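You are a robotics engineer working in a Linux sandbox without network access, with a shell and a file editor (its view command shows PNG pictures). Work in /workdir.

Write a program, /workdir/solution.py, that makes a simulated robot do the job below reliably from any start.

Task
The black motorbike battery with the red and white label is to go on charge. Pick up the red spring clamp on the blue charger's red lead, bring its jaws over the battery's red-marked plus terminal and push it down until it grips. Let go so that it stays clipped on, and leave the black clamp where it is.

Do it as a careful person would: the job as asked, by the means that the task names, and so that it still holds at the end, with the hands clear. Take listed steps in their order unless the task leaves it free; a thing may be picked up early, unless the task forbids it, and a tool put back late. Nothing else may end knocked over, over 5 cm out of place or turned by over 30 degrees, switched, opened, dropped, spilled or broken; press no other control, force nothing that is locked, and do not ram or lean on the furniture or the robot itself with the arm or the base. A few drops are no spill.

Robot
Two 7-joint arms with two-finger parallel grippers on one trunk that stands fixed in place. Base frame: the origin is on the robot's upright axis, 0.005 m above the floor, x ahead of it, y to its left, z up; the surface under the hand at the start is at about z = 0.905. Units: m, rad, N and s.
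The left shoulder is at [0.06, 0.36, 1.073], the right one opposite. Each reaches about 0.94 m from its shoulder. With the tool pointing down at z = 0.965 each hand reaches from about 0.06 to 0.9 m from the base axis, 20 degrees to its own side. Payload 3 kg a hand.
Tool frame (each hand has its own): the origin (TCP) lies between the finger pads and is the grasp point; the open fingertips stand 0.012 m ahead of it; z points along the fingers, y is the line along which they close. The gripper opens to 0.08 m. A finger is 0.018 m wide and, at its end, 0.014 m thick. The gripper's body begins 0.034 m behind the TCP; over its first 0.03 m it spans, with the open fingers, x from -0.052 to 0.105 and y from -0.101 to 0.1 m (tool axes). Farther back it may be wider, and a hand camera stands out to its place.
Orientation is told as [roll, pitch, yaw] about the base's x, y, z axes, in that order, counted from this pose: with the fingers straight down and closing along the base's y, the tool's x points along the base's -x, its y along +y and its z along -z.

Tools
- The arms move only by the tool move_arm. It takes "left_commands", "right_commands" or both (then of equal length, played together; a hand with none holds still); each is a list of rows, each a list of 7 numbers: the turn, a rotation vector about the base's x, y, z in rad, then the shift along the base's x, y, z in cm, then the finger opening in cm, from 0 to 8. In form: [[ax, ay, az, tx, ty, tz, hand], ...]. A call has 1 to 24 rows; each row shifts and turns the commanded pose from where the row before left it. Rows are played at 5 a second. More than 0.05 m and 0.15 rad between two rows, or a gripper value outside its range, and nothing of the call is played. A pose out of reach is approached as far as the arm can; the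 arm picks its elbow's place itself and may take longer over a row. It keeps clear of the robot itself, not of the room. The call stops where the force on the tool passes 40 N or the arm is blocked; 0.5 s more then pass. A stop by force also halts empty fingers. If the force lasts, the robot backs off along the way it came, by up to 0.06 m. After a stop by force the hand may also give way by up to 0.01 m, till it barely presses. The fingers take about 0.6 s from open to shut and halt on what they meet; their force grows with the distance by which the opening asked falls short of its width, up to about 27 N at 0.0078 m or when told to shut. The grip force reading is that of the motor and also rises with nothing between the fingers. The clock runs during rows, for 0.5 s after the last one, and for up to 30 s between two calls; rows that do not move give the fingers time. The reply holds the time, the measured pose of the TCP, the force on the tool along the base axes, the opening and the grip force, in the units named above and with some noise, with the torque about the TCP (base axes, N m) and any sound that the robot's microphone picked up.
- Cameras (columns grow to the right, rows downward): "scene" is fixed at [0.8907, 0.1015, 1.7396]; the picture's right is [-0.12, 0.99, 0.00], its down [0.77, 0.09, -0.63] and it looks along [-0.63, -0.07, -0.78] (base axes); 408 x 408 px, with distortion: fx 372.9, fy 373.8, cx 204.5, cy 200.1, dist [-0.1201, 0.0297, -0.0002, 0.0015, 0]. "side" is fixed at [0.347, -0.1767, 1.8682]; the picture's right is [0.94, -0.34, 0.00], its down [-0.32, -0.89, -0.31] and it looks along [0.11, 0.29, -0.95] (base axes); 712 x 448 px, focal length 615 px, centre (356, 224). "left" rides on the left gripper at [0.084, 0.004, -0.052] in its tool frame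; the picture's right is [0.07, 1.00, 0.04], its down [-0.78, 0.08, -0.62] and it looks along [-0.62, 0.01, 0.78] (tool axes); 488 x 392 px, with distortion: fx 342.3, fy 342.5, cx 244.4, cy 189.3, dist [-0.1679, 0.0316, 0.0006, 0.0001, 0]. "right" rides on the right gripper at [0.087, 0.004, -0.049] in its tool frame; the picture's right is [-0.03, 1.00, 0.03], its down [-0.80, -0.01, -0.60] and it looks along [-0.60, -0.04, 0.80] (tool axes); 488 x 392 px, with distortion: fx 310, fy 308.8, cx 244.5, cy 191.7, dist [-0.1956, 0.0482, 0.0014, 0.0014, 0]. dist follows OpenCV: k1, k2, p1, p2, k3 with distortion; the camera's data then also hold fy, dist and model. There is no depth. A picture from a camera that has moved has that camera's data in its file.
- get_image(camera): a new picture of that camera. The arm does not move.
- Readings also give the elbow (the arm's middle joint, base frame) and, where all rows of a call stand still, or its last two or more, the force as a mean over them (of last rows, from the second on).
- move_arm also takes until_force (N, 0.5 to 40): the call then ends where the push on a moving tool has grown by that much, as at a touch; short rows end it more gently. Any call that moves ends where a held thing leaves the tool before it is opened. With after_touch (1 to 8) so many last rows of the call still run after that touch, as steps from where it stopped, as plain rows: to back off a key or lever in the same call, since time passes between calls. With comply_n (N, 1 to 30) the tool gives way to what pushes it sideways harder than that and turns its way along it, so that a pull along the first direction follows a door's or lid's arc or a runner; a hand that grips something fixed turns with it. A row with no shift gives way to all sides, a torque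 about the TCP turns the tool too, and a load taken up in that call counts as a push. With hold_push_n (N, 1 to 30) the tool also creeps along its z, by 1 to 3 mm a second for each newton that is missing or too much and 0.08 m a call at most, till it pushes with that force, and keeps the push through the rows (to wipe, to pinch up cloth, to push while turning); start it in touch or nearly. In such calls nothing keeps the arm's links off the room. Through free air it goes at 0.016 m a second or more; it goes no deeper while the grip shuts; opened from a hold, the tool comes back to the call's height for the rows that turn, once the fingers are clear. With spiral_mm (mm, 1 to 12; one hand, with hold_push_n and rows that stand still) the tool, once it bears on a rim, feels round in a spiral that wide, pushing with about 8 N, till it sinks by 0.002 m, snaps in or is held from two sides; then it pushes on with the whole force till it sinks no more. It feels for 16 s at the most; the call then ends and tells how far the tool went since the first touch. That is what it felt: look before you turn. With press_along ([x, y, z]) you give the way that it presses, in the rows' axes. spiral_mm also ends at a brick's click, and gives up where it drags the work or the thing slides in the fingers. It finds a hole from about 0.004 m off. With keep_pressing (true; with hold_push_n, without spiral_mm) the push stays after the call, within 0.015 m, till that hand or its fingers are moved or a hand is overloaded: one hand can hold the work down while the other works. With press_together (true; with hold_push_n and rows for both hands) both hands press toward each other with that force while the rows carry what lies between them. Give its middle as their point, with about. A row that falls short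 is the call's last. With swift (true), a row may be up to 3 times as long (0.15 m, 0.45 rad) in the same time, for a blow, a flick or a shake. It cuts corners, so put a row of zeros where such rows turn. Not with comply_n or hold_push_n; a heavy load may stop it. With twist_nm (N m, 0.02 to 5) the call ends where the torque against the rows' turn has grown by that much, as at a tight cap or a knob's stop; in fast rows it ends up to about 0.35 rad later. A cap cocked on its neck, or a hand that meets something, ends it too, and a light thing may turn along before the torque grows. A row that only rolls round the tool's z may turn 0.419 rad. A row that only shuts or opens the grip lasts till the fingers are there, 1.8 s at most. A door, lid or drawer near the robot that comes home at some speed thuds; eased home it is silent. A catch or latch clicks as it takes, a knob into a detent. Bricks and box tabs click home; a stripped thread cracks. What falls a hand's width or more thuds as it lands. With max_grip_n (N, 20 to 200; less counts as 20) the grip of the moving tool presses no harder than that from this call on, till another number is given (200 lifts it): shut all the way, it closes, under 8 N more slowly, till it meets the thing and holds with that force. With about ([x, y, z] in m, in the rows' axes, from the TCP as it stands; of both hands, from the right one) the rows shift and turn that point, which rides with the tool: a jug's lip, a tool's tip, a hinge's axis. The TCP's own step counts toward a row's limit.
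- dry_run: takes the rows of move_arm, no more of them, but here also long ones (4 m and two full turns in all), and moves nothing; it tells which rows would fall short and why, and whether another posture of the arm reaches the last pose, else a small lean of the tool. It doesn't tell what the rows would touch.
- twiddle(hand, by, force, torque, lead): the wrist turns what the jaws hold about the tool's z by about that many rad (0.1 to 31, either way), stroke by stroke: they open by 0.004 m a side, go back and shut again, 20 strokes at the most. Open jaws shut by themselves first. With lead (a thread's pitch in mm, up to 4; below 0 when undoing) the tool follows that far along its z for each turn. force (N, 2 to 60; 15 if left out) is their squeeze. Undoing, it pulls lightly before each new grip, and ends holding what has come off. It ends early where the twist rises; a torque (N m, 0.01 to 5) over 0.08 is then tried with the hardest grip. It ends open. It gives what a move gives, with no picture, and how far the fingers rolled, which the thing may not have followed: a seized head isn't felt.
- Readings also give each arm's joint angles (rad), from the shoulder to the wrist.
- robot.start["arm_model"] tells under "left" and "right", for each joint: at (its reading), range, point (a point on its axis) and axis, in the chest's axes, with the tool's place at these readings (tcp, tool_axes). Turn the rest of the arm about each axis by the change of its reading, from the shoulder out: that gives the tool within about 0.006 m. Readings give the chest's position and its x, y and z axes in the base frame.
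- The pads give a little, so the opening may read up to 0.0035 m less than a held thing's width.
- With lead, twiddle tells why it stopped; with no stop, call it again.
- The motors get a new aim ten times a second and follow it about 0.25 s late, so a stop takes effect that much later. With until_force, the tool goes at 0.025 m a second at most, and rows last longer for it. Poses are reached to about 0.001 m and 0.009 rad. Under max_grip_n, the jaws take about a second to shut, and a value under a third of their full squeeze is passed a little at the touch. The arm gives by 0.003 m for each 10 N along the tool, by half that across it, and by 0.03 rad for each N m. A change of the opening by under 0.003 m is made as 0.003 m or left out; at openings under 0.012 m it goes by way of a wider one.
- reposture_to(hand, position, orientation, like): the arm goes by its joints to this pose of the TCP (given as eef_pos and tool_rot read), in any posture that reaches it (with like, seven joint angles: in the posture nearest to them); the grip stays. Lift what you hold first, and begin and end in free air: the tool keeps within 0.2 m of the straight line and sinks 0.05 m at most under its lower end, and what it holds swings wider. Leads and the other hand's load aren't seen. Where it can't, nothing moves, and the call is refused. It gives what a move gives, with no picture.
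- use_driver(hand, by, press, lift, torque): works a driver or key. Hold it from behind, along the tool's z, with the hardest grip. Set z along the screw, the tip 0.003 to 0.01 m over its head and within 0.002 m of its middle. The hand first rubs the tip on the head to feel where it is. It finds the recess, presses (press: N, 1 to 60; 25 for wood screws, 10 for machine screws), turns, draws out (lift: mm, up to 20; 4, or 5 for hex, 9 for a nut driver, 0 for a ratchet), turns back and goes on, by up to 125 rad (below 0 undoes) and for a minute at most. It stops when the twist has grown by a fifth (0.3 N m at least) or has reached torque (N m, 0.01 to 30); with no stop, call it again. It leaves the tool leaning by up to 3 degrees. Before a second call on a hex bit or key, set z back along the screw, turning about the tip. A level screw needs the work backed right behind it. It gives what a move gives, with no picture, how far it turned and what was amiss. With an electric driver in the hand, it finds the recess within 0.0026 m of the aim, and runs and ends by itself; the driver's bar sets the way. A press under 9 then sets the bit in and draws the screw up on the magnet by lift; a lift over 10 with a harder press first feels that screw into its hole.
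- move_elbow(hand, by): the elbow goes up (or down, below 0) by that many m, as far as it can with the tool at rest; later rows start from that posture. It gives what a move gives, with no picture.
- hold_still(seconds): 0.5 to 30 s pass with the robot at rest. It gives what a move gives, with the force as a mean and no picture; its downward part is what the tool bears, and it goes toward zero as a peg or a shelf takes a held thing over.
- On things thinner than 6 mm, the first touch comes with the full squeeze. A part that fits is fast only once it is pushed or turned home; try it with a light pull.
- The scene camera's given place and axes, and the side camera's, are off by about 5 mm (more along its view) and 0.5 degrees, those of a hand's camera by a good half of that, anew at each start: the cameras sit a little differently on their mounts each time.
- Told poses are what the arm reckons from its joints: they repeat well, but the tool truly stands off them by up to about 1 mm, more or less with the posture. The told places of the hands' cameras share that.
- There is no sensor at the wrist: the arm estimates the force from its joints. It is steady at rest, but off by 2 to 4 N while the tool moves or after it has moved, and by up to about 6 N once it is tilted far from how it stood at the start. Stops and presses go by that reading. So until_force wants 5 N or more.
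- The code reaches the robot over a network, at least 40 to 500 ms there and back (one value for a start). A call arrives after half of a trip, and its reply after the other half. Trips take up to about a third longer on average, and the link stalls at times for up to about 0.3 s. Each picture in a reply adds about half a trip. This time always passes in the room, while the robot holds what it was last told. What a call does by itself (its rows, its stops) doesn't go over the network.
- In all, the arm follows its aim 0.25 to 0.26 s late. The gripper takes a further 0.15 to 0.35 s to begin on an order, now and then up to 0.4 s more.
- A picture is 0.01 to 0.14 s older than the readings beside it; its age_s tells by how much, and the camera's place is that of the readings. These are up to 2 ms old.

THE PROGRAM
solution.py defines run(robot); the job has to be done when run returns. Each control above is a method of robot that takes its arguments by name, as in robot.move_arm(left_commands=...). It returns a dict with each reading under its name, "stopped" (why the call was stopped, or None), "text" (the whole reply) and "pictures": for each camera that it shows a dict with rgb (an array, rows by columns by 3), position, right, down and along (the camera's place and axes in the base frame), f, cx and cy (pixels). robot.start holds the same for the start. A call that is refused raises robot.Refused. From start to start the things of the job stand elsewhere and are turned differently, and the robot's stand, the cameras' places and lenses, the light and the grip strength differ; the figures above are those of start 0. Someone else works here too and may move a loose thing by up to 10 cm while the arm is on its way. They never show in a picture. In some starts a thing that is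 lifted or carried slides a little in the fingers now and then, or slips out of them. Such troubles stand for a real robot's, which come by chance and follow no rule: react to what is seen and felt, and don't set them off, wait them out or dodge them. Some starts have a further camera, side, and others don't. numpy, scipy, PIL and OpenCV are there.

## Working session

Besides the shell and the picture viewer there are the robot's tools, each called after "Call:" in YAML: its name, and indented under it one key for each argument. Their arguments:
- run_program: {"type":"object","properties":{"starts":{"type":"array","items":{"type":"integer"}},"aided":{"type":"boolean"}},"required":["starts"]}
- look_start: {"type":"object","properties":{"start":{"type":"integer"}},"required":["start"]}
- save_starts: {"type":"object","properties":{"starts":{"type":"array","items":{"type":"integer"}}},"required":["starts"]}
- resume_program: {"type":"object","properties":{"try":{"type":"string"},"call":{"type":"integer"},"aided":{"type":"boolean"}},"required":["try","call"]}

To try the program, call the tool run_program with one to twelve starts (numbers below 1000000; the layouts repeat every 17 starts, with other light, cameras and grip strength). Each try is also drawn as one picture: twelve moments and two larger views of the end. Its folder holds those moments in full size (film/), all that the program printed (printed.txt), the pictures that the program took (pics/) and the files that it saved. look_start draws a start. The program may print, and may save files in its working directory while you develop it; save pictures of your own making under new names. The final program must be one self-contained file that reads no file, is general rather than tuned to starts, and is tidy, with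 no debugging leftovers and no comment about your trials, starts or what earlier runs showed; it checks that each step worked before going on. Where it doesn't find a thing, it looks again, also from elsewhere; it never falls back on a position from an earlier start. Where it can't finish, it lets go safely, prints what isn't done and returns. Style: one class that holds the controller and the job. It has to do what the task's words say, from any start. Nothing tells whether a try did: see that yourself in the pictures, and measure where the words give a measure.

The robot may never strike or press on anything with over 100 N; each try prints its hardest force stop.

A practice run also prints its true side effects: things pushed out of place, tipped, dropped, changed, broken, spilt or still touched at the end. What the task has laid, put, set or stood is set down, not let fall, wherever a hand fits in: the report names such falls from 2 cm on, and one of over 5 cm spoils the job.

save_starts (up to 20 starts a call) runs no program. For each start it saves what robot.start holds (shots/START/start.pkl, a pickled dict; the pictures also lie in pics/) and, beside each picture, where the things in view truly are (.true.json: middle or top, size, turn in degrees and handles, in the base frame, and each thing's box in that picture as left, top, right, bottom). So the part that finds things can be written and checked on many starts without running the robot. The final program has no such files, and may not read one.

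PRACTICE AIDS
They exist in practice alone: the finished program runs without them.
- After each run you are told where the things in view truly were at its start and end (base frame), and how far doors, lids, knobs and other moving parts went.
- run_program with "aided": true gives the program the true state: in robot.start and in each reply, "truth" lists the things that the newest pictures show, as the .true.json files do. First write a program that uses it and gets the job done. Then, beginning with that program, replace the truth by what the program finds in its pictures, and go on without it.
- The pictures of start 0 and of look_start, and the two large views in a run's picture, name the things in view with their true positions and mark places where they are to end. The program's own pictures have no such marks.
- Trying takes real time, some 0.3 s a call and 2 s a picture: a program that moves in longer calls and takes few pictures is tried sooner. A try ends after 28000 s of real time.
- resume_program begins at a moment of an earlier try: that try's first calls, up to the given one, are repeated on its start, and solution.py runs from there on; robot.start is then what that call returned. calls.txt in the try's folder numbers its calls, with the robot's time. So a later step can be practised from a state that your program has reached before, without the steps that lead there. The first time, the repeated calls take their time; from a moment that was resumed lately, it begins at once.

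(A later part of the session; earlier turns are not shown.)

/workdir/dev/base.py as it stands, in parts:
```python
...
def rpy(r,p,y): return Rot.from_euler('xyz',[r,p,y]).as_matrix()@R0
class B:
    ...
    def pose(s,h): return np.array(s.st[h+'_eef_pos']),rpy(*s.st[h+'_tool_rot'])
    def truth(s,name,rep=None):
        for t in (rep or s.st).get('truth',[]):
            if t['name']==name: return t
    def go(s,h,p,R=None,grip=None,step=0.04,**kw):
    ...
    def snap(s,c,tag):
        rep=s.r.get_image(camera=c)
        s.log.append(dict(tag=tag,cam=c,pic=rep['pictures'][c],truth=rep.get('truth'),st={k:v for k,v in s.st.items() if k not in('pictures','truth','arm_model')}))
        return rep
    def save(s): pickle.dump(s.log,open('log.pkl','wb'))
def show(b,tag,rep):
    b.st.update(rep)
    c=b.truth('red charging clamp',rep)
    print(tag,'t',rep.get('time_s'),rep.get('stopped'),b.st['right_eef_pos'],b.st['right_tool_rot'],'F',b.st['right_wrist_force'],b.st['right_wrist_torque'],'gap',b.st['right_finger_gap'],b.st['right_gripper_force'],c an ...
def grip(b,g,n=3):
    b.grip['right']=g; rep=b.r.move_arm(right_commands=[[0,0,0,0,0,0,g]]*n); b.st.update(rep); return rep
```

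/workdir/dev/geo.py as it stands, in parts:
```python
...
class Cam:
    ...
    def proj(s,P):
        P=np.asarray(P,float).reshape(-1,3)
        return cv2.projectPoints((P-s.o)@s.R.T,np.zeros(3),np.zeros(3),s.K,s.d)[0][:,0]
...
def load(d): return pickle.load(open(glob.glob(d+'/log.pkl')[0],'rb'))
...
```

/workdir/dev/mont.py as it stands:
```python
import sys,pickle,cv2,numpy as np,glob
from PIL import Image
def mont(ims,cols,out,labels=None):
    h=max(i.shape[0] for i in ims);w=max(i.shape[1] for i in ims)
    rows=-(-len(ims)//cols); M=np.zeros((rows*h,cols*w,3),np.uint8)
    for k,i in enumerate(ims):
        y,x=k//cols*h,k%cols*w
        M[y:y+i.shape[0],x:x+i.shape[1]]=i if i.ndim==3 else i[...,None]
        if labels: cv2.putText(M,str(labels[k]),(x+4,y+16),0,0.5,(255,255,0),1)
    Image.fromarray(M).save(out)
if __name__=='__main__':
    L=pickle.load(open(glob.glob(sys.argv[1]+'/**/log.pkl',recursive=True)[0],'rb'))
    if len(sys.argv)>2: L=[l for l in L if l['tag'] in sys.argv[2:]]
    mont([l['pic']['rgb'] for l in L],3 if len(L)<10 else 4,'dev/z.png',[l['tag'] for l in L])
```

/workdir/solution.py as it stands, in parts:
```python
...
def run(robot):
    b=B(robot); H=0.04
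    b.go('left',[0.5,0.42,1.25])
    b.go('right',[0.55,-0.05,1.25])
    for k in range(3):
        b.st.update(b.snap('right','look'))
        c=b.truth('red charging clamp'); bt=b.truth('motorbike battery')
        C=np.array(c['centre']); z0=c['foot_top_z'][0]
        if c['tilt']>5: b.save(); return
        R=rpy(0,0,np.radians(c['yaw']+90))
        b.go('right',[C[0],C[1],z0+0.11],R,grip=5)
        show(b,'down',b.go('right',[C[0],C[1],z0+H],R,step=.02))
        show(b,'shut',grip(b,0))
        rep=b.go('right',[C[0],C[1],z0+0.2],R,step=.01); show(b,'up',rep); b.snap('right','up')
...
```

```bash
cd /workdir && for d in runs/005* runs/006*; do echo $d; cut -c1-300 $d/printed.txt; done
```

```text
runs/005_start0
down t 6.2 None [0.5827, -0.0527, 0.945] [-0.005, 0.0, 0.037] F [-0.4, 0.7, 1.3] [0.04, -0.04, -0.12] gap 0.05 0.2 ([0.584, -0.053, 0.937], -88.0, 0, [0.905, 0.97]) {}
shut t 8.0 None [0.5827, -0.0526, 0.945] [-0.005, 0.0, 0.037] F [-0.5, 0.7, 1.6] [0.01, -0.07, -0.12] gap 0.022 26.9 ([0.584, -0.053, 0.937], -88.0, 0, [0.905, 0.97]) {}
up t 12.0 None [0.5845, -0.0526, 1.1051] [0.003, 0.002, 0.028] F [0.8, 0.2, -0.4] [0.05, 0.0, 0.0] gap 0.022 26.6 ([0.586, -0.052, 1.097], -88.0, 0, [1.065, 1.13]) {}
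over t 15.1 None [0.4742, 0.1509, 1.105] [0.004, 0.002, 0.033] F [0.5, -1.1, 0.3] [0.23, 0.04, -0.01] gap 0.022 26.6 ([0.476, 0.151, 1.097], -88.0, 0, [1.065, 1.13]) {}
[0.47400407 0.15130811 0.967     ] 1.029 {'name': 'motorbike battery', 'centre': [0.491, 0.099, 0.967], 'size': [0.153, 0.09, 0.124], 'yaw': 108.0, 'tilt': 0, 'foot_top_z': [0.905, 1.029]}
over t 16.1 None [0.4748, 0.1521, 1.0722] [0.002, 0.002, 0.033] F [-0.3, -0.6, 1.8] [0.06, -0.05, 0.0] gap 0.022 26.7 ([0.476, 0.152, 1.065], -88.0, 3, [1.031, 1.098]) {}
push0 t 17.5 None [0.4745, 0.1521, 1.0715] [0.004, 0.002, 0.033] F [1.4, 0.7, 0.9] [-0.07, 0.13, 0.07] gap 0.022 27.3 ([0.475, 0.152, 1.064], -88.0, 3, [1.03, 1.097]) {}
push1 t 18.7 None [0.4746, 0.1518, 1.071] [0.0, -0.004, 0.04] F [0.0, 2.0, 3.8] [-0.06, -0.04, 0.11] gap 0.022 26.6 ([0.476, 0.152, 1.063], -88.0, 3, [1.03, 1.097]) {}
push2 t 19.9 None [0.4749, 0.1521, 1.0707] [0.0, -0.005, 0.04] F [-0.4, 0.8, 7.3] [-0.1, -0.05, 0.11] gap 0.022 27.4 ([0.476, 0.152, 1.063], -88.0, 3, [1.03, 1.096]) {}
push3 t 21.1 None [0.4748, 0.152, 1.0705] [0.004, -0.005, 0.04] F [0.0, 1.4, 9.8] [-0.1, -0.03, 0.16] gap 0.022 27.1 ([0.475, 0.152, 1.063], -88.0, 2, [1.03, 1.096]) {}
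push4 t 22.3 None [0.4749, 0.1523, 1.0703] [0.002, -0.007, 0.039] F [-0.3, -1.1, 13.5] [-0.12, 0.03, 0.12] gap 0.022 26.6 ([0.476, 0.152, 1.063], -88.0, 2, [1.029, 1.096]) {}
push5 t 23.5 None [0.4746, 0.152, 1.0702] [0.004, -0.01, 0.038] F [2.6, 0.7, 16.3] [-0.03, 0.18, 0.07] gap 0.022 27.0 ([0.475, 0.152, 1.063], -88.0, 2, [1.029, 1.096]) {}
push6 t 24.7 None [0.4744, 0.1516, 1.0694] [0.002, -0.01, 0.038] F [-2.1, -5.3, 19.1] [-0.1, 0.09, 0.09] gap 0.022 27.0 ([0.475, 0.152, 1.062], -88.0, 2, [1.029, 1.095]) {'heard': 'snap'}
push7 t 25.8 None [0.4744, 0.1516, 1.0694] [0.002, -0.01, 0.038] F [-1.3, -4.0, 21.6] [-0.12, 0.15, 0.08] gap 0.022 27.0 ([0.475, 0.152, 1.062], -88.0, 2, [1.029, 1.095]) {}
push8 t 27.0 None [0.4744, 0.1516, 1.0693] [0.002, -0.01, 0.038] F [-1.6, -4.7, 25.1] [-0.14, 0.17, 0.07] gap 0.022 26.7 ([0.475, 0.152, 1.062], -88.0, 2, [1.029, 1.095]) {}
push9 t 28.2 None [0.4744, 0.1516, 1.0693] [0.004, -0.012, 0.038] F [-1.8, -5.4, 28.4] [-0.17, 0.19, 0.08] gap 0.022 27.0 ([0.475, 0.152, 1.062], -88.0, 2, [1.029, 1.095]) {}
open t 30.8 None [0.4743, 0.1512, 1.0693] [0.002, -0.016, 0.039] F [0.5, -0.5, 0.3] [0.13, 0.05, 0.09] gap 0.05 0.1 ([0.474, 0.151, 1.062], -88.0, 0, [1.029, 1.094]) {}
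up t 32.0 None [0.4739, 0.1513, 1.1083] [-0.005, 0.012, 0.03] F [-0.1, 1.5, 1.9] [0.01, -0.07, 0.11] gap 0.05 0.1 ([0.474, 0.151, 1.062], -88.0, 0, [1.029, 1.094]) {}
up t 34.8 None [0.4742, 0.1516, 1.1061] [0.0, 0.002, 1.208] F [-0.6, 1.7, 0.3] [-0.09, -0.1, -0.08] gap 0.05 0.1 ([0.474, 0.151, 1.062], -88.0, 0, [1.029, 1.094]) {}
runs/005_start3
STOP stopped in row 4 (right hand): the force on the tool passed its limit at 105 N (the readings are from after the stop); the commanded pose is now the measured one
down t 7.6 stopped in row 4 (right hand): the force on the tool passed its limit at 105 N (the readings are from after the stop); the commanded pose is now the measured one [0.5732, -0.0705, 0.9712] [0.0, 0.002, 0.019] F [-1.1, 0.2, -0.6] [-0.13, 0.0, -0.05] gap 0.05 0.1 ([0.573, -0.07, 0.943], -89.
shut t 9.5 None [0.5733, -0.0705, 0.9714] [0.0, 0.0, 0.019] F [-0.9, 0.4, -0.9] [-0.13, -0.01, -0.07] gap 0.0215 23.0 ([0.573, -0.07, 0.944], -89.0, 1, [0.911, 0.976]) {'stops so far': '1, the hardest at 105 N'}
up t 13.1 None [0.5724, -0.0708, 1.1124] [0.0, 0.0, 0.017] F [-0.4, 1.9, -0.7] [-0.17, -0.04, -0.08] gap 0.0215 22.8 ([0.572, -0.071, 1.084], -89.0, 1, [1.052, 1.117]) {'stops so far': '1, the hardest at 105 N'}
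over t 15.1 None [0.4894, -0.0333, 1.1096] [0.0, 0.0, 0.017] F [1.8, 0.8, -0.4] [-0.1, 0.31, -0.07] gap 0.0215 22.7 ([0.489, -0.033, 1.082], -89.0, 1, [1.049, 1.114]) {'stops so far': '1, the hardest at 105 N'}
[ 0.48899162 -0.03404012  0.973     ] 1.035 {'name': 'motorbike battery', 'centre': [0.434, -0.035, 0.973], 'size': [0.153, 0.09, 0.124], 'yaw': 1.0, 'tilt': 0, 'foot_top_z': [0.911, 1.035]}
over t 16.3 None [0.4893, -0.0344, 1.0955] [0.004, -0.012, 0.017] F [-6.3, -6.8, 31.5] [-0.05, 0.08, 0.02] gap 0.0217 22.9 ([0.489, -0.034, 1.068], -89.0, 0, [1.035, 1.1]) {'heard': 'snap', 'stops so far': '1, the hardest at 105 N'}
push0 t 17.9 None [0.4891, -0.0344, 1.0947] [0.007, -0.014, 0.019] F [-7.0, -7.3, 33.6] [0.08, 0.07, 0.03] gap 0.0219 23.0 ([0.489, -0.034, 1.068], -89.0, 0, [1.035, 1.1]) {'stops so far': '1, the hardest at 105 N'}
open t 20.9 None [0.4891, -0.0345, 1.0947] [0.009, -0.014, 0.019] F [-0.6, -1.2, 1.1] [0.07, 0.03, 0.0] gap 0.0498 0.0 ([0.489, -0.034, 1.068], -89.0, 0, [1.035, 1.1]) {'stops so far': '1, the hardest at 105 N'}
up t 22.0 None [0.489, -0.0345, 1.1139] [-0.011, 0.013, 0.019] F [0.1, 0.8, -0.5] [-0.06, 0.07, -0.2] gap 0.0498 0.1 ([0.489, -0.034, 1.068], -89.0, 0, [1.035, 1.1]) {'stops so far': '1, the hardest at 105 N'}
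up t 25.0 None [0.4893, -0.0345, 1.1108] [0.005, 0.0, 1.199] F [-0.4, -0.5, -0.3] [0.12, -0.02, -0.17] gap 0.0498 0.1 ([0.489, -0.034, 1.068], -89.0, 0, [1.035, 1.1]) {'stops so far': '1, the hardest at 105 N'}
runs/006*cut: 'runs/006*/printed.txt': No such file or directory
```

```bash
cd /workdir; ls runs runs/005_start3/film; python3 dev/mont.py runs/005_start0
```

```text
runs:
002_start0
003_start0
004_start0
005_start0
005_start3

runs/005_start3/film:
00_0s.png
01_0s.png
02_6s.png
03_6s.png
04_13s.png
05_13s.png
06_18s.png
07_18s.png
08_25s.png
09_25s.png
10_25s.png
11_25s.png
```

View /workdir/dev/z.png

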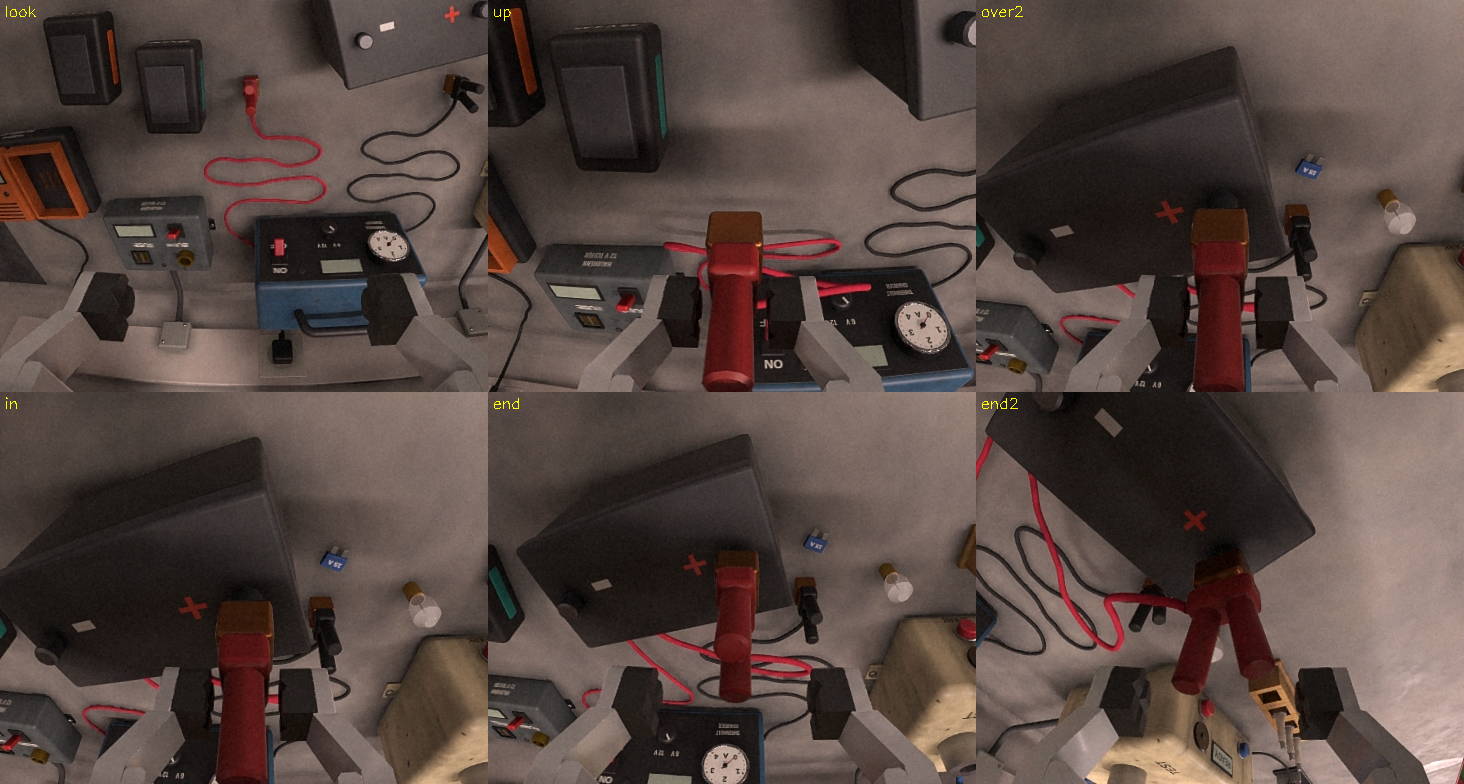

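View /workdir/runs/005_start3/film.png

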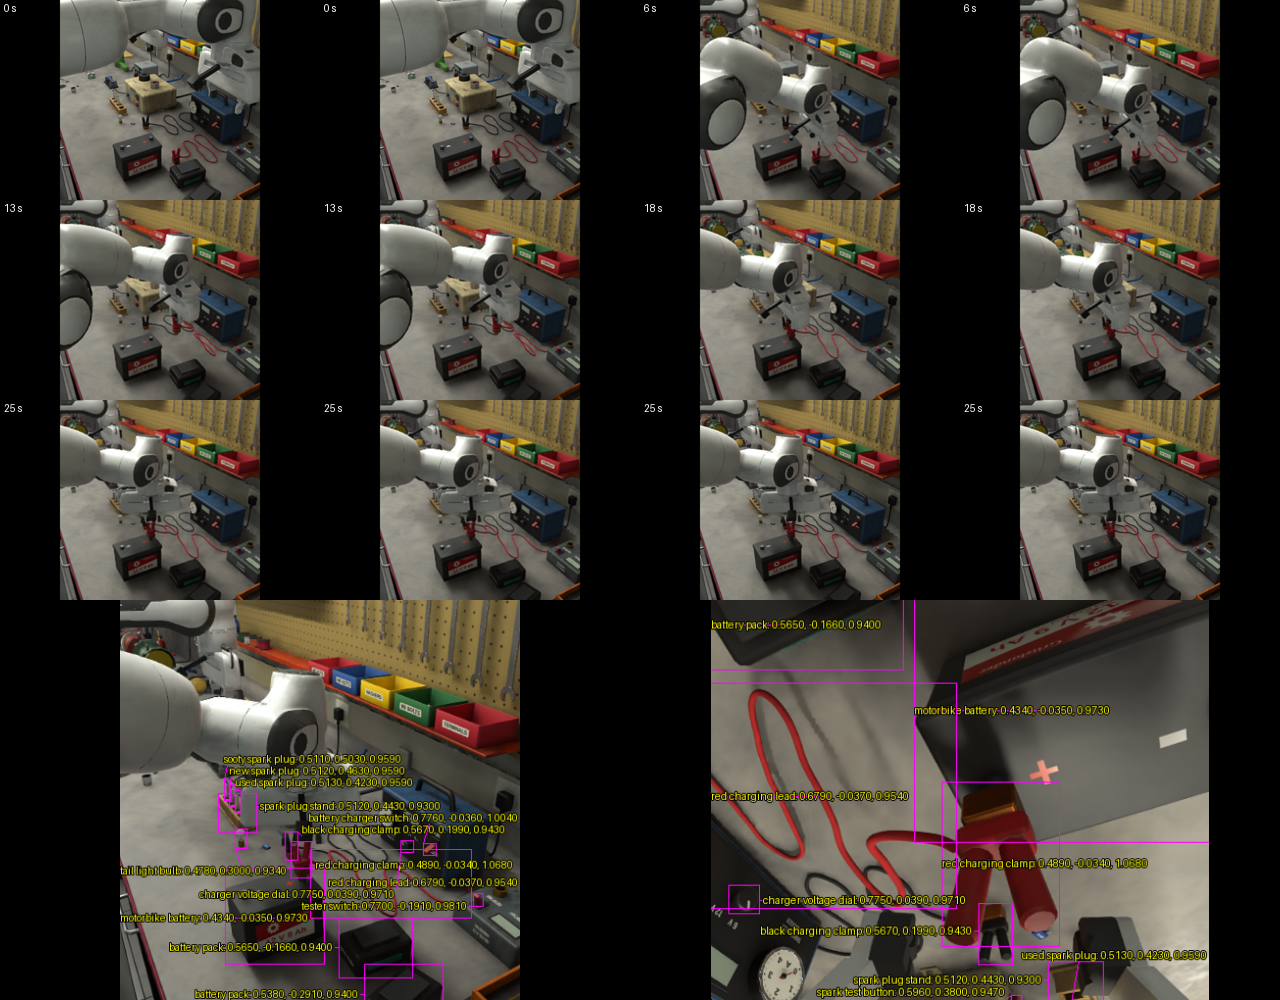

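```bash
cd /workdir && cat dev/base.py > solution.py; cat >> solution.py <<'E'
import sys,io
def run(robot):
    sys.stdout=open('out.txt','w')
    try: run2(robot)
    finally: sys.stdout.close(); sys.stdout=sys.__stdout__
def run2(robot):
    b=B(robot); H=0.04
    def go2(p,R,**k):
        b.go('right',p,R,**k)
        if np.linalg.norm(b.pose('right')[0]-p)>0.001: b.go('right',p,R,**k)
    b.go('right',[0.5,-0.1,1.3])
    b.go('left',[0.5,0.22,1.32],Rot.from_rotvec([-0.8,0,0]).as_matrix()@rpy(0,0,-1.57)); b.snap('left','hand0')
    b.go('right',[0.5,-0.1,1.3],rpy(0,0,1.57)); b.snap('left','hand90')
    b.go('right',[0.5,-0.1,1.3],rpy(0,0,1.57),grip=3); b.snap('left','hand90b')
    b.go('left',[0.5,0.42,1.25],rpy(0,0,0))
    b.go('right',[0.55,-0.05,1.25],rpy(0,0,0))
    b.st.update(b.snap('right','look'))
    c=b.truth('red charging clamp'); bt=b.truth('motorbike battery')
    C=np.array(c['centre']); z0=c['foot_top_z'][0]
    R=rpy(0,0,np.radians(c['yaw']+90))
    b.go('right',[C[0],C[1],z0+0.11],R,grip=5)
    show(b,'down',b.go('right',[C[0],C[1],z0+H],R,step=.02,until_force=8))
    show(b,'shut',grip(b,0,1))
    rep=b.go('right',[C[0],C[1],z0+0.19],R,step=.015); show(b,'up',rep)
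    if rep['stopped']: b.save(); return
    a=np.radians(bt['yaw']); T=np.array(bt['centre'])+0.055*np.array([np.cos(a),np.sin(a),0]); zt=bt['foot_top_z'][1]; T[2]=zt
    rep=b.go('right',[T[0],T[1],z0+0.19],R,step=.02)
    for series in ([(d,0) for d in (.012,.010,.008,.007,.006,.005,.004,.003,.002)],[(0,t) for t in (30,25,20,15,12,9,6)]):
      for d,t in series:
        Q=Rot.from_rotvec([np.radians(t),0,0]).as_matrix()
        p=T+[0,d,0.008]+Q@[0,0,H]
        go2(p,Q@R,step=.01)
        rep=robot.move_arm(right_commands=[[0,0,0,0,0,-.15,0]]*10,until_force=6); show(b,f'touch {d} {t}',rep)
        rep=robot.move_arm(right_commands=[[0]*7]*5,hold_push_n=28,press_along=[0,0,-1]); show(b,f'press {d} {t}',rep)
        if 'heard' in rep:
            print(rep['text'][-500:])
            for i in range(25):
                rep=robot.move_arm(right_commands=[[0,0,0,0,0,.2,0],[0]*7,[0]*7]); show(b,'  pull',rep)
                if b.truth('red charging clamp')['foot_top_z'][0]>zt+.002: break
            break
        robot.move_arm(right_commands=[[0,0,0,0,0,.5,0]]*4); show(b,'  back',robot.hold_still(seconds=.5))
    b.save()
E
```

```text
(no output)
```

Call:
run_program:
  starts: [0]
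  aided: true

```text
start 0: the program ran to its end; ended at 26 s after 14 calls; force stops 0; side effects: none; picture: runs/006_start0/film.png
truly, at the start (base frame, m): motorbike battery middle [0.491, 0.099, 0.967], turned 108.0 degrees; tail light bulb middle [0.55, 0.297, 0.928], turned -133.0 degrees; black charging clamp middle [0.574, 0.216, 0.937], turned -88.0 degrees; spark test button middle [0.6, 0.397, 0.941], slid to -0.0 (shut 0.0, open 0.005); used spark plug middle [0.516, 0.439, 0.953], turned -88.0 degrees; battery pack middle [0.532, -0.257, 0.934], turned -94.0 degrees; battery pack middle [0.577, -0.149, 0.934], turned -92.0 degrees; fuse middle [0.52, 0.221, 0.907], turned -110.0 degrees; new spark plug middle [0.514, 0.479, 0.953], turned -88.0 degrees; spark plug stand middle [0.515, 0.459, 0.924], turned -88.0 degrees; red charging clamp middle [0.584, -0.053, 0.937], turned -88.0 degrees; plug blast button middle [0.595, 0.527, 0.945], slid to -0.0 (shut 0.0, open 0.005); open parts bin middle [0.936, 0.214, 1.22], turned -88.0 degrees; black charging lead middle [0.725, 0.19, 0.909]; sooty spark plug middle [0.513, 0.519, 0.953], turned -88.0 degrees; tester switch middle [0.783, -0.171, 0.975], turned to -0.0 degrees (shut 0.0, open 50.0)
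truly, at the end (base frame, m): motorbike battery middle [0.491, 0.099, 0.967], turned 108.0 degrees; red charging clamp middle [0.566, -0.056, 0.937], turned -89.0 degrees; battery pack middle [0.577, -0.149, 0.934], turned -92.0 degrees; red charging lead middle [0.727, -0.036, 0.909]; battery charger switch middle [0.786, -0.016, 0.998], turned to -0.0 degrees (shut 0.0, open 50.0); battery pack middle [0.532, -0.257, 0.934], turned -94.0 degrees; tester switch middle [0.783, -0.171, 0.975], turned to -0.0 degrees (shut 0.0, open 50.0); charger voltage dial middle [0.784, 0.059, 0.965], turned to 0.0 degrees (shut 0.0, open 60.0); black charging clamp middle [0.574, 0.216, 0.937], turned -88.0 degrees; black charging lead middle [0.725, 0.19, 0.909]; fuse middle [0.52, 0.221, 0.907], turned -110.0 degrees; battery charger middle [0.85, 0.071, 1.002], turned -88.0 degrees; used spark plug middle [0.516, 0.439, 0.953], turned -88.0 degrees; new spark plug middle [0.514, 0.479, 0.953], turned -88.0 degrees; sooty spark plug middle [0.513, 0.519, 0.953], turned -88.0 degrees; spark test button middle [0.6, 0.397, 0.941], slid to -0.0 (shut 0.0, open 0.005)
truly, parts that move: spark test button slides from 0 (shut) to 5 (open) mm: -0 at the start, -0 to -0 on the way, -0 at the end; plug blast button slides from 0 (shut) to 5 (open) mm: -0 at the start, -0 to -0 on the way, -0 at the end; tester switch turns from 0 (shut) to 50 (open) degrees: -0 at the start, -0 to -0 on the way, -0 at the end; charger voltage dial turns from 0 (shut) to 60 (open) degrees: 0 at the start, 0 to 0 on the way, 0 at the end; battery charger switch turns from 0 (shut) to 50 (open) degrees: -0 at the start, -0 to -0 on the way, -0 at the end
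```

```bash
cd /workdir && d=$(ls -d runs/* | tail -1); sed 's/\] \[[^]]*\] gap/] gap/' $d/out.txt | cut -c1-330 ; python3 dev/mont.py $d hand0 hand90 hand90b
```

```text
down t 22.5 None [0.5841, -0.0529, 0.9443] [0.0, 0.004, 0.033] F [-0.1, 0.8, 0.6] gap 0.05 0.1 ([0.584, -0.053, 0.937], -88.0, 0, [0.905, 0.97]) {}
shut t 24.2 None [0.5841, -0.0529, 0.9445] [0.0, 0.002, 0.033] F [0.2, 0.7, 1.4] gap 0.022 26.3 ([0.584, -0.053, 0.937], -88.0, 0, [0.905, 0.97]) {}
STOP stopped in row 6 (right hand): the held thing left the tool; the commanded pose is now the measured one
up t 25.9 stopped in row 6 (right hand): the held thing left the tool; the commanded pose is now the measured one [0.5835, -0.0534, 1.0235] [0.0, 0.004, 0.033] F [1.0, -0.2, 0.6] gap 0.0 20.7 ([0.566, -0.056, 0.937], -89.0, 0, [0.905, 0.97]) {}
```

View /workdir/dev/z.png

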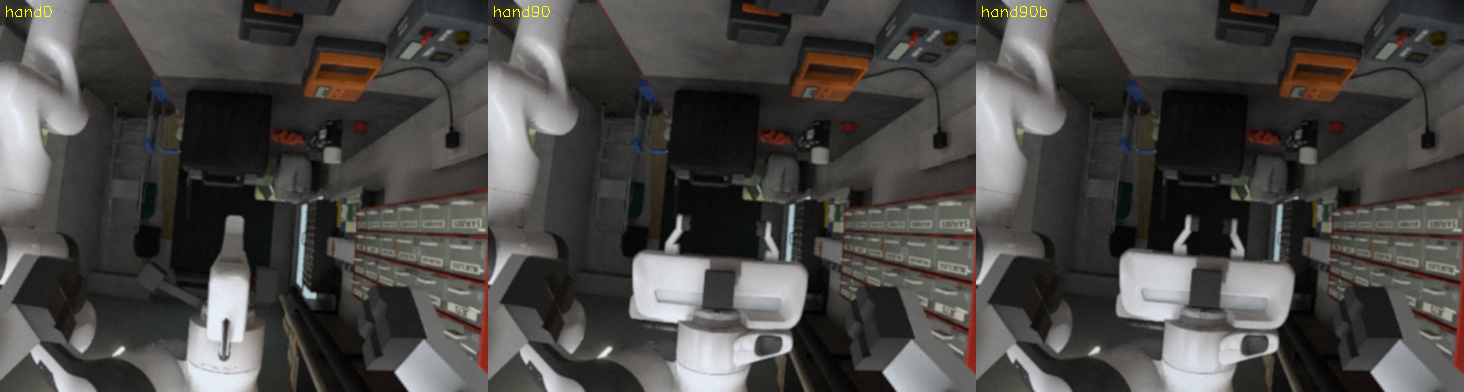

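```bash
cd /workdir/dev && cat > prof.py <<'E'
from geo import *
from base import rpy
L={l['tag']:l for l in load('../runs/006_start0')}
ims=[]
for t,ax in (('hand0',0),('hand90',1),('hand90b',1)):
    l=L[t];c=Cam(l['pic']);p=np.array(l['st']['right_eef_pos']);R=rpy(*l['st']['right_tool_rot'])
    a,z=np.meshgrid(np.arange(-130,130,.5),np.arange(-180,30,.5))
    P=p+(a[...,None]*R[:,ax]+z[...,None]*R[:,2])/1000
    uv=c.proj(P).reshape(*a.shape,2).astype(np.float32)
    im=cv2.remap(c.rgb,uv,None,cv2.INTER_CUBIC); im=(255*(im/255.)**.5).astype(np.uint8)
    for x in range(-120,130,20):
        cv2.putText(im,str(x),((x+130)*2-10,415),0,.33,(0,255,0))
        for y in range(-160,30,20):
            cv2.circle(im,((x+130)*2,(y+180)*2),1,(0,255,0),-1);cv2.putText(im,str(y),(0,(y+180)*2),0,.33,(0,255,0))
    ims.append(im)
mont(ims,3,'z.png')
E
python3 prof.py; cd ..; python3 - <<'E'
s=open('solution.py').read()
a=s.index("    b.go('right',[0.5,-0.1,1.3])\n"); z=s.index("    b.go('left',[0.5,0.42,1.25],rpy(0,0,0))")
s=s[:a]+s[z:]
a=s.index("    b.st.update(b.snap('right','look'))"); z=s.index("    if rep['stopped']: b.save(); return")
body=''.join('    '+l+'\n' for l in s[a:z].splitlines())
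s=s[:a]+"    for k in range(3):\n"+body+"        if not rep['stopped']: break\n"+s[z:]
open('solution.py','w').write(s)
E
```

```text
(no output)
```

Call:
run_program:
  starts: [0]
  aided: true

```text
start 0: the program ran to its end; ended at 146 s after 100 calls; force stops 0; side effects: clamp red is still touched; picture: runs/007_start0/film.png
truly, at the start (base frame, m): motorbike battery middle [0.491, 0.099, 0.967], turned 108.0 degrees; tail light bulb middle [0.55, 0.297, 0.928], turned -133.0 degrees; black charging clamp middle [0.574, 0.216, 0.937], turned -88.0 degrees; spark test button middle [0.6, 0.397, 0.941], slid to -0.0 (shut 0.0, open 0.005); used spark plug middle [0.516, 0.439, 0.953], turned -88.0 degrees; battery pack middle [0.532, -0.257, 0.934], turned -94.0 degrees; battery pack middle [0.577, -0.149, 0.934], turned -92.0 degrees; fuse middle [0.52, 0.221, 0.907], turned -110.0 degrees; new spark plug middle [0.514, 0.479, 0.953], turned -88.0 degrees; spark plug stand middle [0.515, 0.459, 0.924], turned -88.0 degrees; red charging clamp middle [0.584, -0.053, 0.937], turned -88.0 degrees; plug blast button middle [0.595, 0.527, 0.945], slid to -0.0 (shut 0.0, open 0.005); open parts bin middle [0.936, 0.214, 1.22], turned -88.0 degrees; black charging lead middle [0.725, 0.19, 0.909]; sooty spark plug middle [0.513, 0.519, 0.953], turned -88.0 degrees; tester switch middle [0.783, -0.171, 0.975], turned to -0.0 degrees (shut 0.0, open 50.0)
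truly, at the end (base frame, m): motorbike battery middle [0.491, 0.099, 0.967], turned 108.0 degrees; red charging clamp middle [0.474, 0.147, 1.066], turned -88.0 degrees; black charging clamp middle [0.574, 0.216, 0.937], turned -88.0 degrees; fuse middle [0.52, 0.221, 0.907], turned -110.0 degrees; tail light bulb middle [0.55, 0.297, 0.928], turned -133.0 degrees; red charging lead middle [0.682, 0.063, 0.951]; black charging lead middle [0.725, 0.19, 0.909]; used spark plug middle [0.516, 0.439, 0.953], turned -88.0 degrees; spark test button middle [0.6, 0.397, 0.941], slid to -0.0 (shut 0.0, open 0.005); new spark plug middle [0.514, 0.479, 0.953], turned -88.0 degrees; sooty spark plug middle [0.513, 0.519, 0.953], turned -88.0 degrees; spark plug stand middle [0.515, 0.459, 0.924], turned -88.0 degrees; plug blast button middle [0.595, 0.527, 0.945], slid to -0.0 (shut 0.0, open 0.005); charger voltage dial middle [0.784, 0.059, 0.965], turned to 0.0 degrees (shut 0.0, open 60.0); socket drawer middle [0.395, 0.29, 0.77], slid to 0.0 (shut 0.0, open 0.416); battery pack middle [0.577, -0.149, 0.934], turned -92.0 degrees
truly, parts that move: spark test button slides from 0 (shut) to 5 (open) mm: -0 at the start, -0 to -0 on the way, -0 at the end; plug blast button slides from 0 (shut) to 5 (open) mm: -0 at the start, -0 to -0 on the way, -0 at the end; tester switch turns from 0 (shut) to 50 (open) degrees: -0 at the start, -0 to -0 on the way, -0 at the end; battery charger switch turns from 0 (shut) to 50 (open) degrees: -0 at the start, -0 to -0 on the way, -0 at the end; charger voltage dial turns from 0 (shut) to 60 (open) degrees: 0 at the start, 0 to 0 on the way, 0 at the end; socket drawer slides from 0 (shut) to 416 (open) mm: 0 at the start, 0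 to 0 on the way, 0 at the end
```

```bash
cd /workdir && d=$(ls -d runs/* | tail -1); sed 's/\] \[[^]]*\] gap/] gap/; s/stopped in row.*measured one/STOPPED/' $d/out.txt | cut -c1-260
```

```text
down t 8.2 None [0.5835, -0.0526, 0.9448] [0.0, 0.002, 0.037] F [0.9, -1.2, 0.9] gap 0.05 0.2 ([0.584, -0.053, 0.937], -88.0, 0, [0.905, 0.97]) {}
shut t 9.6 None [0.5834, -0.0526, 0.945] [0.0, 0.002, 0.037] F [0.9, -0.8, 1.2] gap 0.022 26.9 ([0.584, -0.053, 0.937], -88.0, 0, [0.905, 0.97]) {}
up t 12.4 None [0.5842, -0.0524, 1.0951] [0.0, 0.002, 0.028] F [1.4, -0.5, 0.6] gap 0.022 26.6 ([0.585, -0.052, 1.088], -88.0, 0, [1.055, 1.12]) {}
touch 0.012 0 t 18.9 stopped in row 9 (right hand): the force on the tool changed by as much as was asked; the commanded pose now lies on the row's line, as far along as the tool got [0.4733, 0.1635, 1.069] [-0.002, -0.005, 0.035] F [1.0, 0.8, 2.9] gap 0.022 2
press 0.012 0 t 20.5 None [0.4737, 0.1639, 1.0687] [-0.002, -0.013, 0.033] F [-1.2, -2.6, 27.7] gap 0.022 26.9 ([0.474, 0.164, 1.061], -88.0, 1, [1.029, 1.094]) {}
  back t 22.9 None [0.4735, 0.1634, 1.0738] [0.0, -0.005, 0.04] F [0.5, 0.3, 1.8] gap 0.022 27.1 ([0.474, 0.163, 1.067], -88.0, 1, [1.034, 1.1]) {}
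touch 0.01 0 t 26.2 stopped in row 9 (right hand): the force on the tool changed by as much as was asked; the commanded pose now lies on the row's line, as far along as the tool got [0.4737, 0.1612, 1.0685] [-0.002, -0.004, 0.031] F [-0.9, 0.0, 1.4] gap 0.022 
press 0.01 0 t 27.8 None [0.4737, 0.1613, 1.0685] [0.0, -0.007, 0.03] F [-3.7, -5.1, 28.2] gap 0.022 27.2 ([0.474, 0.161, 1.061], -88.0, 1, [1.029, 1.094]) {}
  back t 30.4 None [0.4738, 0.1616, 1.0729] [0.002, -0.002, 0.028] F [1.9, -0.3, -1.3] gap 0.022 26.8 ([0.474, 0.161, 1.066], -88.0, 1, [1.033, 1.099]) {}
touch 0.008 0 t 33.5 stopped in row 9 (right hand): the force on the tool changed by as much as was asked; the commanded pose now lies on the row's line, as far along as the tool got [0.4739, 0.1588, 1.0682] [0.002, -0.002, 0.036] F [1.6, 2.3, 2.1] gap 0.022 2
press 0.008 0 t 35.1 None [0.4737, 0.1588, 1.0682] [0.004, -0.009, 0.037] F [-1.8, -3.3, 27.9] gap 0.022 27.1 ([0.474, 0.159, 1.061], -88.0, 1, [1.029, 1.094]) {}
  back t 37.6 None [0.4742, 0.1588, 1.0731] [0.002, 0.002, 0.035] F [0.0, -0.1, -0.4] gap 0.022 26.8 ([0.475, 0.159, 1.066], -88.0, 1, [1.033, 1.099]) {}
touch 0.007 0 t 40.6 stopped in row 8 (right hand): the force on the tool changed by as much as was asked; the commanded pose now lies on the row's line, as far along as the tool got [0.4742, 0.159, 1.0681] [0.002, 0.002, 0.035] F [0.6, 0.0, 2.4] gap 0.022 27.
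press 0.007 0 t 42.2 None [0.4738, 0.159, 1.0681] [0.002, -0.009, 0.035] F [-3.1, -5.2, 27.9] gap 0.022 26.7 ([0.474, 0.159, 1.061], -88.0, 1, [1.029, 1.094]) {}
  back t 44.7 None [0.4735, 0.1587, 1.0735] [-0.001, 0.002, 0.035] F [1.6, 1.7, 0.0] gap 0.022 27.4 ([0.474, 0.159, 1.067], -88.0, 1, [1.034, 1.1]) {}
touch 0.006 0 t 47.9 stopped in row 10 (right hand): the force on the tool changed by as much as was asked; the commanded pose now lies on the row's line, as far along as the tool got [0.4745, 0.1574, 1.0678] [-0.001, 0.002, 0.035] F [0.3, 1.1, 1.9] gap 0.022 
press 0.006 0 t 49.5 None [0.4741, 0.1574, 1.0678] [0.0, -0.009, 0.033] F [-3.6, -4.5, 27.5] gap 0.022 27.1 ([0.475, 0.157, 1.061], -88.0, 1, [1.029, 1.094]) {}
  back t 52.0 None [0.4746, 0.157, 1.0727] [-0.002, 0.002, 0.042] F [1.9, 1.8, -0.9] gap 0.022 27.0 ([0.475, 0.157, 1.066], -88.0, 2, [1.033, 1.099]) {}
touch 0.005 0 t 55.3 stopped in row 10 (right hand): the force on the tool changed by as much as was asked; the commanded pose now lies on the row's line, as far along as the tool got [0.4739, 0.1564, 1.0676] [0.0, -0.007, 0.031] F [0.4, 1.3, 2.0] gap 0.022 26
press 0.005 0 t 56.9 None [0.4737, 0.1563, 1.0676] [0.004, -0.016, 0.031] F [-3.0, -4.0, 27.0] gap 0.022 26.8 ([0.474, 0.156, 1.061], -88.0, 1, [1.029, 1.094]) {}
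  back t 59.4 None [0.4735, 0.1563, 1.0723] [0.0, -0.004, 0.03] F [1.5, 1.3, 0.1] gap 0.022 27.0 ([0.474, 0.156, 1.066], -88.0, 1, [1.034, 1.099]) {}
touch 0.004 0 t 62.6 stopped in row 9 (right hand): the force on the tool changed by as much as was asked; the commanded pose now lies on the row's line, as far along as the tool got [0.4748, 0.1555, 1.0674] [0.0, -0.003, 0.039] F [0.4, 0.3, 2.1] gap 0.022 27.
press 0.004 0 t 64.2 None [0.4746, 0.1557, 1.0673] [0.002, -0.009, 0.036] F [-3.1, -4.4, 26.4] gap 0.022 27.0 ([0.475, 0.155, 1.061], -88.0, 1, [1.029, 1.094]) {}
  back t 66.7 None [0.4739, 0.1557, 1.0721] [0.0, 0.002, 0.037] F [1.2, 0.5, 0.7] gap 0.022 27.2 ([0.474, 0.156, 1.066], -88.0, 1, [1.033, 1.099]) {}
touch 0.003 0 t 69.5 stopped in row 7 (right hand): the force on the tool changed by as much as was asked; the commanded pose now lies on the row's line, as far along as the tool got [0.4742, 0.1543, 1.0688] [0.0, 0.002, 0.037] F [0.1, 0.0, 1.4] gap 0.022 26.6
press 0.003 0 t 71.0 None [0.4739, 0.1547, 1.0666] [0.004, -0.011, 0.035] F [-2.5, -2.1, 26.6] gap 0.022 27.3 ([0.474, 0.155, 1.061], -88.0, 1, [1.029, 1.094]) {}
  back t 73.5 None [0.4744, 0.1544, 1.0717] [0.002, -0.002, 0.035] F [0.8, 1.1, 1.0] gap 0.022 27.0 ([0.475, 0.154, 1.066], -88.0, 1, [1.033, 1.099]) {}
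touch 0.002 0 t 76.1 stopped in row 6 (right hand): the force on the tool changed by as much as was asked; the commanded pose now lies on the row's line, as far along as the tool got [0.4745, 0.1522, 1.07] [-0.002, 0.0, 0.033] F [1.4, -1.0, 1.8] gap 0.022 27.0
press 0.002 0 t 77.7 None [0.4739, 0.1515, 1.0669] [0.002, -0.012, 0.032] F [-5.2, -10.9, 26.7] gap 0.022 27.1 ([0.474, 0.151, 1.062], -88.0, 0, [1.029, 1.095]) {'heard': 'snap'}
t: [0.002, -0.012, 0.032]
right_wrist_force: [-5.2, -10.9, 26.7]
right_mean force: [-3.66, -8.46, 19.86]
right_wrist_torque: [-0.27, -0.15, -0.07]
right_finger_gap: 0.022
right_gripper_force: 27.1
right_joint angles: [0.574, 0.36, 0.372, 1.623, -0.147, 1.176, 0.948]
right_elbow: [0.197, -0.2351, 1.342]
right joints allow a turn about the tool's z of: [1.222, -4.887]
chest position: [-0.0005, -0.0005, 1.073]
chest axes: [[1.0, 0.0, 0.0005], [0.0, 1.0, 0.0005], [-0.0005, -0.0005, 1.0]]
heard: snap
  pull t 78.9 None [0.4738, 0.1514, 1.0669] [0.004, -0.012, 0.032] F [-6.8, -11.8, 24.0] gap 0.022 26.9 ([0.474, 0.151, 1.062], -88.0, 0, [1.029, 1.094]) {}
  pull t 80.1 None [0.4738, 0.1514, 1.0669] [0.002, -0.012, 0.032] F [-6.3, -12.5, 21.0] gap 0.022 27.3 ([0.474, 0.151, 1.062], -88.0, 0, [1.029, 1.094]) {}
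  pull t 81.3 None [0.4738, 0.1514, 1.0668] [0.002, -0.01, 0.032] F [-3.1, -7.3, 14.4] gap 0.022 27.0 ([0.474, 0.151, 1.062], -88.0, 0, [1.029, 1.094]) {}
  pull t 82.5 None [0.4738, 0.1514, 1.0668] [0.002, -0.01, 0.032] F [-1.9, -7.0, 12.4] gap 0.022 26.7 ([0.474, 0.151, 1.062], -88.0, 0, [1.029, 1.094]) {}
  pull t 83.7 None [0.4738, 0.1514, 1.0668] [0.002, -0.009, 0.032] F [-4.0, -9.0, 10.9] gap 0.022 27.0 ([0.474, 0.151, 1.062], -88.0, 0, [1.029, 1.094]) {}
  pull t 84.8 None [0.4738, 0.1514, 1.0668] [0.002, -0.007, 0.032] F [-1.5, -5.3, 3.8] gap 0.022 27.5 ([0.474, 0.151, 1.062], -88.0, 0, [1.029, 1.094]) {}
  pull t 86.0 None [0.4738, 0.1514, 1.0668] [0.0, -0.005, 0.031] F [-1.8, -6.4, 2.4] gap 0.022 27.0 ([0.474, 0.151, 1.062], -88.0, 0, [1.029, 1.094]) {}
  pull t 87.2 None [0.4737, 0.1514, 1.0668] [0.0, -0.005, 0.031] F [1.5, -2.6, -3.8] gap 0.022 27.3 ([0.474, 0.151, 1.062], -88.0, 0, [1.029, 1.094]) {}
  pull t 88.4 None [0.4737, 0.1514, 1.0668] [0.0, -0.003, 0.031] F [0.8, -2.9, -5.9] gap 0.022 27.3 ([0.474, 0.151, 1.062], -88.0, 0, [1.029, 1.094]) {}
  pull t 89.6 None [0.4737, 0.1514, 1.0668] [-0.002, -0.002, 0.031] F [0.3, -3.5, -8.8] gap 0.022 26.5 ([0.474, 0.151, 1.062], -88.0, 0, [1.029, 1.094]) {}
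  pull t 90.8 None [0.4737, 0.1514, 1.0668] [-0.002, -0.002, 0.031] F [1.4, -2.0, -13.6] gap 0.022 26.8 ([0.474, 0.151, 1.062], -88.0, 0, [1.029, 1.094]) {}
  pull t 92.0 None [0.4741, 0.1532, 1.077] [-0.002, 0.0, 0.031] F [0.7, 0.2, 0.3] gap 0.022 27.5 ([0.474, 0.153, 1.072], -88.0, 0, [1.039, 1.104]) {'heard': 'pop'}
touch 0 30 t 95.8 stopped in row 8 (right hand): the force on the tool changed by as much as was asked; the commanded pose now lies on the row's line, as far along as the tool got [0.4744, 0.1305, 1.0641] [0.52, -0.017, 0.033] F [1.7, 1.2, 1.6] gap 0.022 27.4 
press 0 30 t 97.4 None [0.4751, 0.1293, 1.0632] [0.532, -0.024, 0.031] F [-3.4, -5.9, 24.7] gap 0.022 26.7 ([0.475, 0.132, 1.059], -87.0, 31, [1.025, 1.093]) {}
  back t 99.8 None [0.4736, 0.1305, 1.0688] [0.522, -0.018, 0.032] F [-1.3, -0.7, 0.9] gap 0.022 27.0 ([0.474, 0.133, 1.065], -88.0, 30, [1.031, 1.099]) {}
touch 0 25 t 103.7 stopped in row 9 (right hand): the force on the tool changed by as much as was asked; the commanded pose now lies on the row's line, as far along as the tool got [0.4734, 0.1344, 1.0647] [0.436, -0.009, 0.03] F [-1.2, -0.8, 3.0] gap 0.022 27
press 0 25 t 105.3 None [0.4735, 0.1338, 1.0645] [0.45, -0.019, 0.029] F [-5.3, -4.7, 27.6] gap 0.022 27.4 ([0.473, 0.135, 1.061], -88.0, 26, [1.026, 1.095]) {}
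  back t 107.8 None [0.4736, 0.1344, 1.0707] [0.44, -0.011, 0.03] F [1.3, -0.3, 1.2] gap 0.022 27.5 ([0.474, 0.136, 1.067], -88.0, 25, [1.032, 1.101]) {}
touch 0 20 t 111.2 stopped in row 10 (right hand): the force on the tool changed by as much as was asked; the commanded pose now lies on the row's line, as far along as the tool got [0.4737, 0.1371, 1.0654] [0.346, -0.009, 0.035] F [0.9, 1.3, 2.2] gap 0.022 26
press 0 20 t 112.8 None [0.4735, 0.1369, 1.0653] [0.352, -0.017, 0.035] F [-4.2, -5.3, 27.2] gap 0.022 26.9 ([0.474, 0.138, 1.061], -88.0, 20, [1.027, 1.096]) {}
  back t 115.2 None [0.4732, 0.1381, 1.0707] [0.342, -0.016, 0.035] F [-0.5, 1.5, 1.1] gap 0.022 26.4 ([0.474, 0.139, 1.067], -88.0, 20, [1.033, 1.102]) {}
touch 0 15 t 118.7 stopped in row 9 (right hand): the force on the tool changed by as much as was asked; the commanded pose now lies on the row's line, as far along as the tool got [0.4746, 0.1413, 1.0679] [0.265, -0.007, 0.033] F [0.2, 1.6, 1.8] gap 0.022 26.
press 0 15 t 120.3 None [0.4745, 0.1421, 1.0658] [0.277, -0.019, 0.033] F [-1.1, 3.5, 25.6] gap 0.022 26.4 ([0.475, 0.143, 1.062], -88.0, 16, [1.028, 1.097]) {}
  back t 122.8 None [0.4744, 0.1405, 1.0715] [0.265, -0.009, 0.031] F [0.7, -0.3, 0.4] gap 0.022 26.8 ([0.474, 0.141, 1.068], -88.0, 15, [1.033, 1.103]) {}
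touch 0 12 t 125.8 stopped in row 8 (right hand): the force on the tool changed by as much as was asked; the commanded pose now lies on the row's line, as far along as the tool got [0.4745, 0.1438, 1.0676] [0.213, -0.007, 0.038] F [1.0, 2.6, 3.4] gap 0.022 26.
press 0 12 t 127.4 None [0.4745, 0.1444, 1.0656] [0.215, -0.014, 0.037] F [-4.9, -2.0, 28.3] gap 0.022 26.8 ([0.474, 0.145, 1.062], -88.0, 12, [1.028, 1.097]) {}
  back t 130.0 None [0.4744, 0.1428, 1.0705] [0.204, -0.004, 0.037] F [-0.6, 0.6, -0.3] gap 0.022 27.0 ([0.474, 0.144, 1.068], -88.0, 12, [1.033, 1.102]) {}
touch 0 9 t 134.0 stopped in row 9 (right hand): the force on the tool changed by as much as was asked; the commanded pose now lies on the row's line, as far along as the tool got [0.4746, 0.146, 1.0666] [0.157, -0.009, 0.035] F [0.9, 2.5, 3.4] gap 0.022 26.7 
press 0 9 t 135.6 None [0.4745, 0.146, 1.0647] [0.162, -0.016, 0.035] F [-2.0, -1.3, 27.4] gap 0.022 27.3 ([0.475, 0.146, 1.062], -88.0, 9, [1.028, 1.096]) {}
  back t 138.1 None [0.4747, 0.1448, 1.0698] [0.155, -0.007, 0.035] F [-0.1, 1.3, -0.3] gap 0.022 27.0 ([0.475, 0.145, 1.068], -88.0, 9, [1.034, 1.103]) {}
touch 0 6 t 141.7 stopped in row 10 (right hand): the force on the tool changed by as much as was asked; the commanded pose now lies on the row's line, as far along as the tool got [0.4745, 0.148, 1.0651] [0.103, -0.002, 0.033] F [0.6, 0.1, 2.4] gap 0.022 27.0
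press 0 6 t 143.3 None [0.474, 0.1479, 1.0635] [0.108, -0.011, 0.033] F [-3.3, -2.4, 27.5] gap 0.022 26.9 ([0.474, 0.148, 1.062], -88.0, 6, [1.028, 1.096]) {}
  back t 145.8 None [0.4736, 0.1468, 1.0675] [0.107, -0.002, 0.033] F [1.5, 0.0, -0.3] gap 0.022 27.2 ([0.474, 0.147, 1.066], -88.0, 7, [1.033, 1.1]) {}
```

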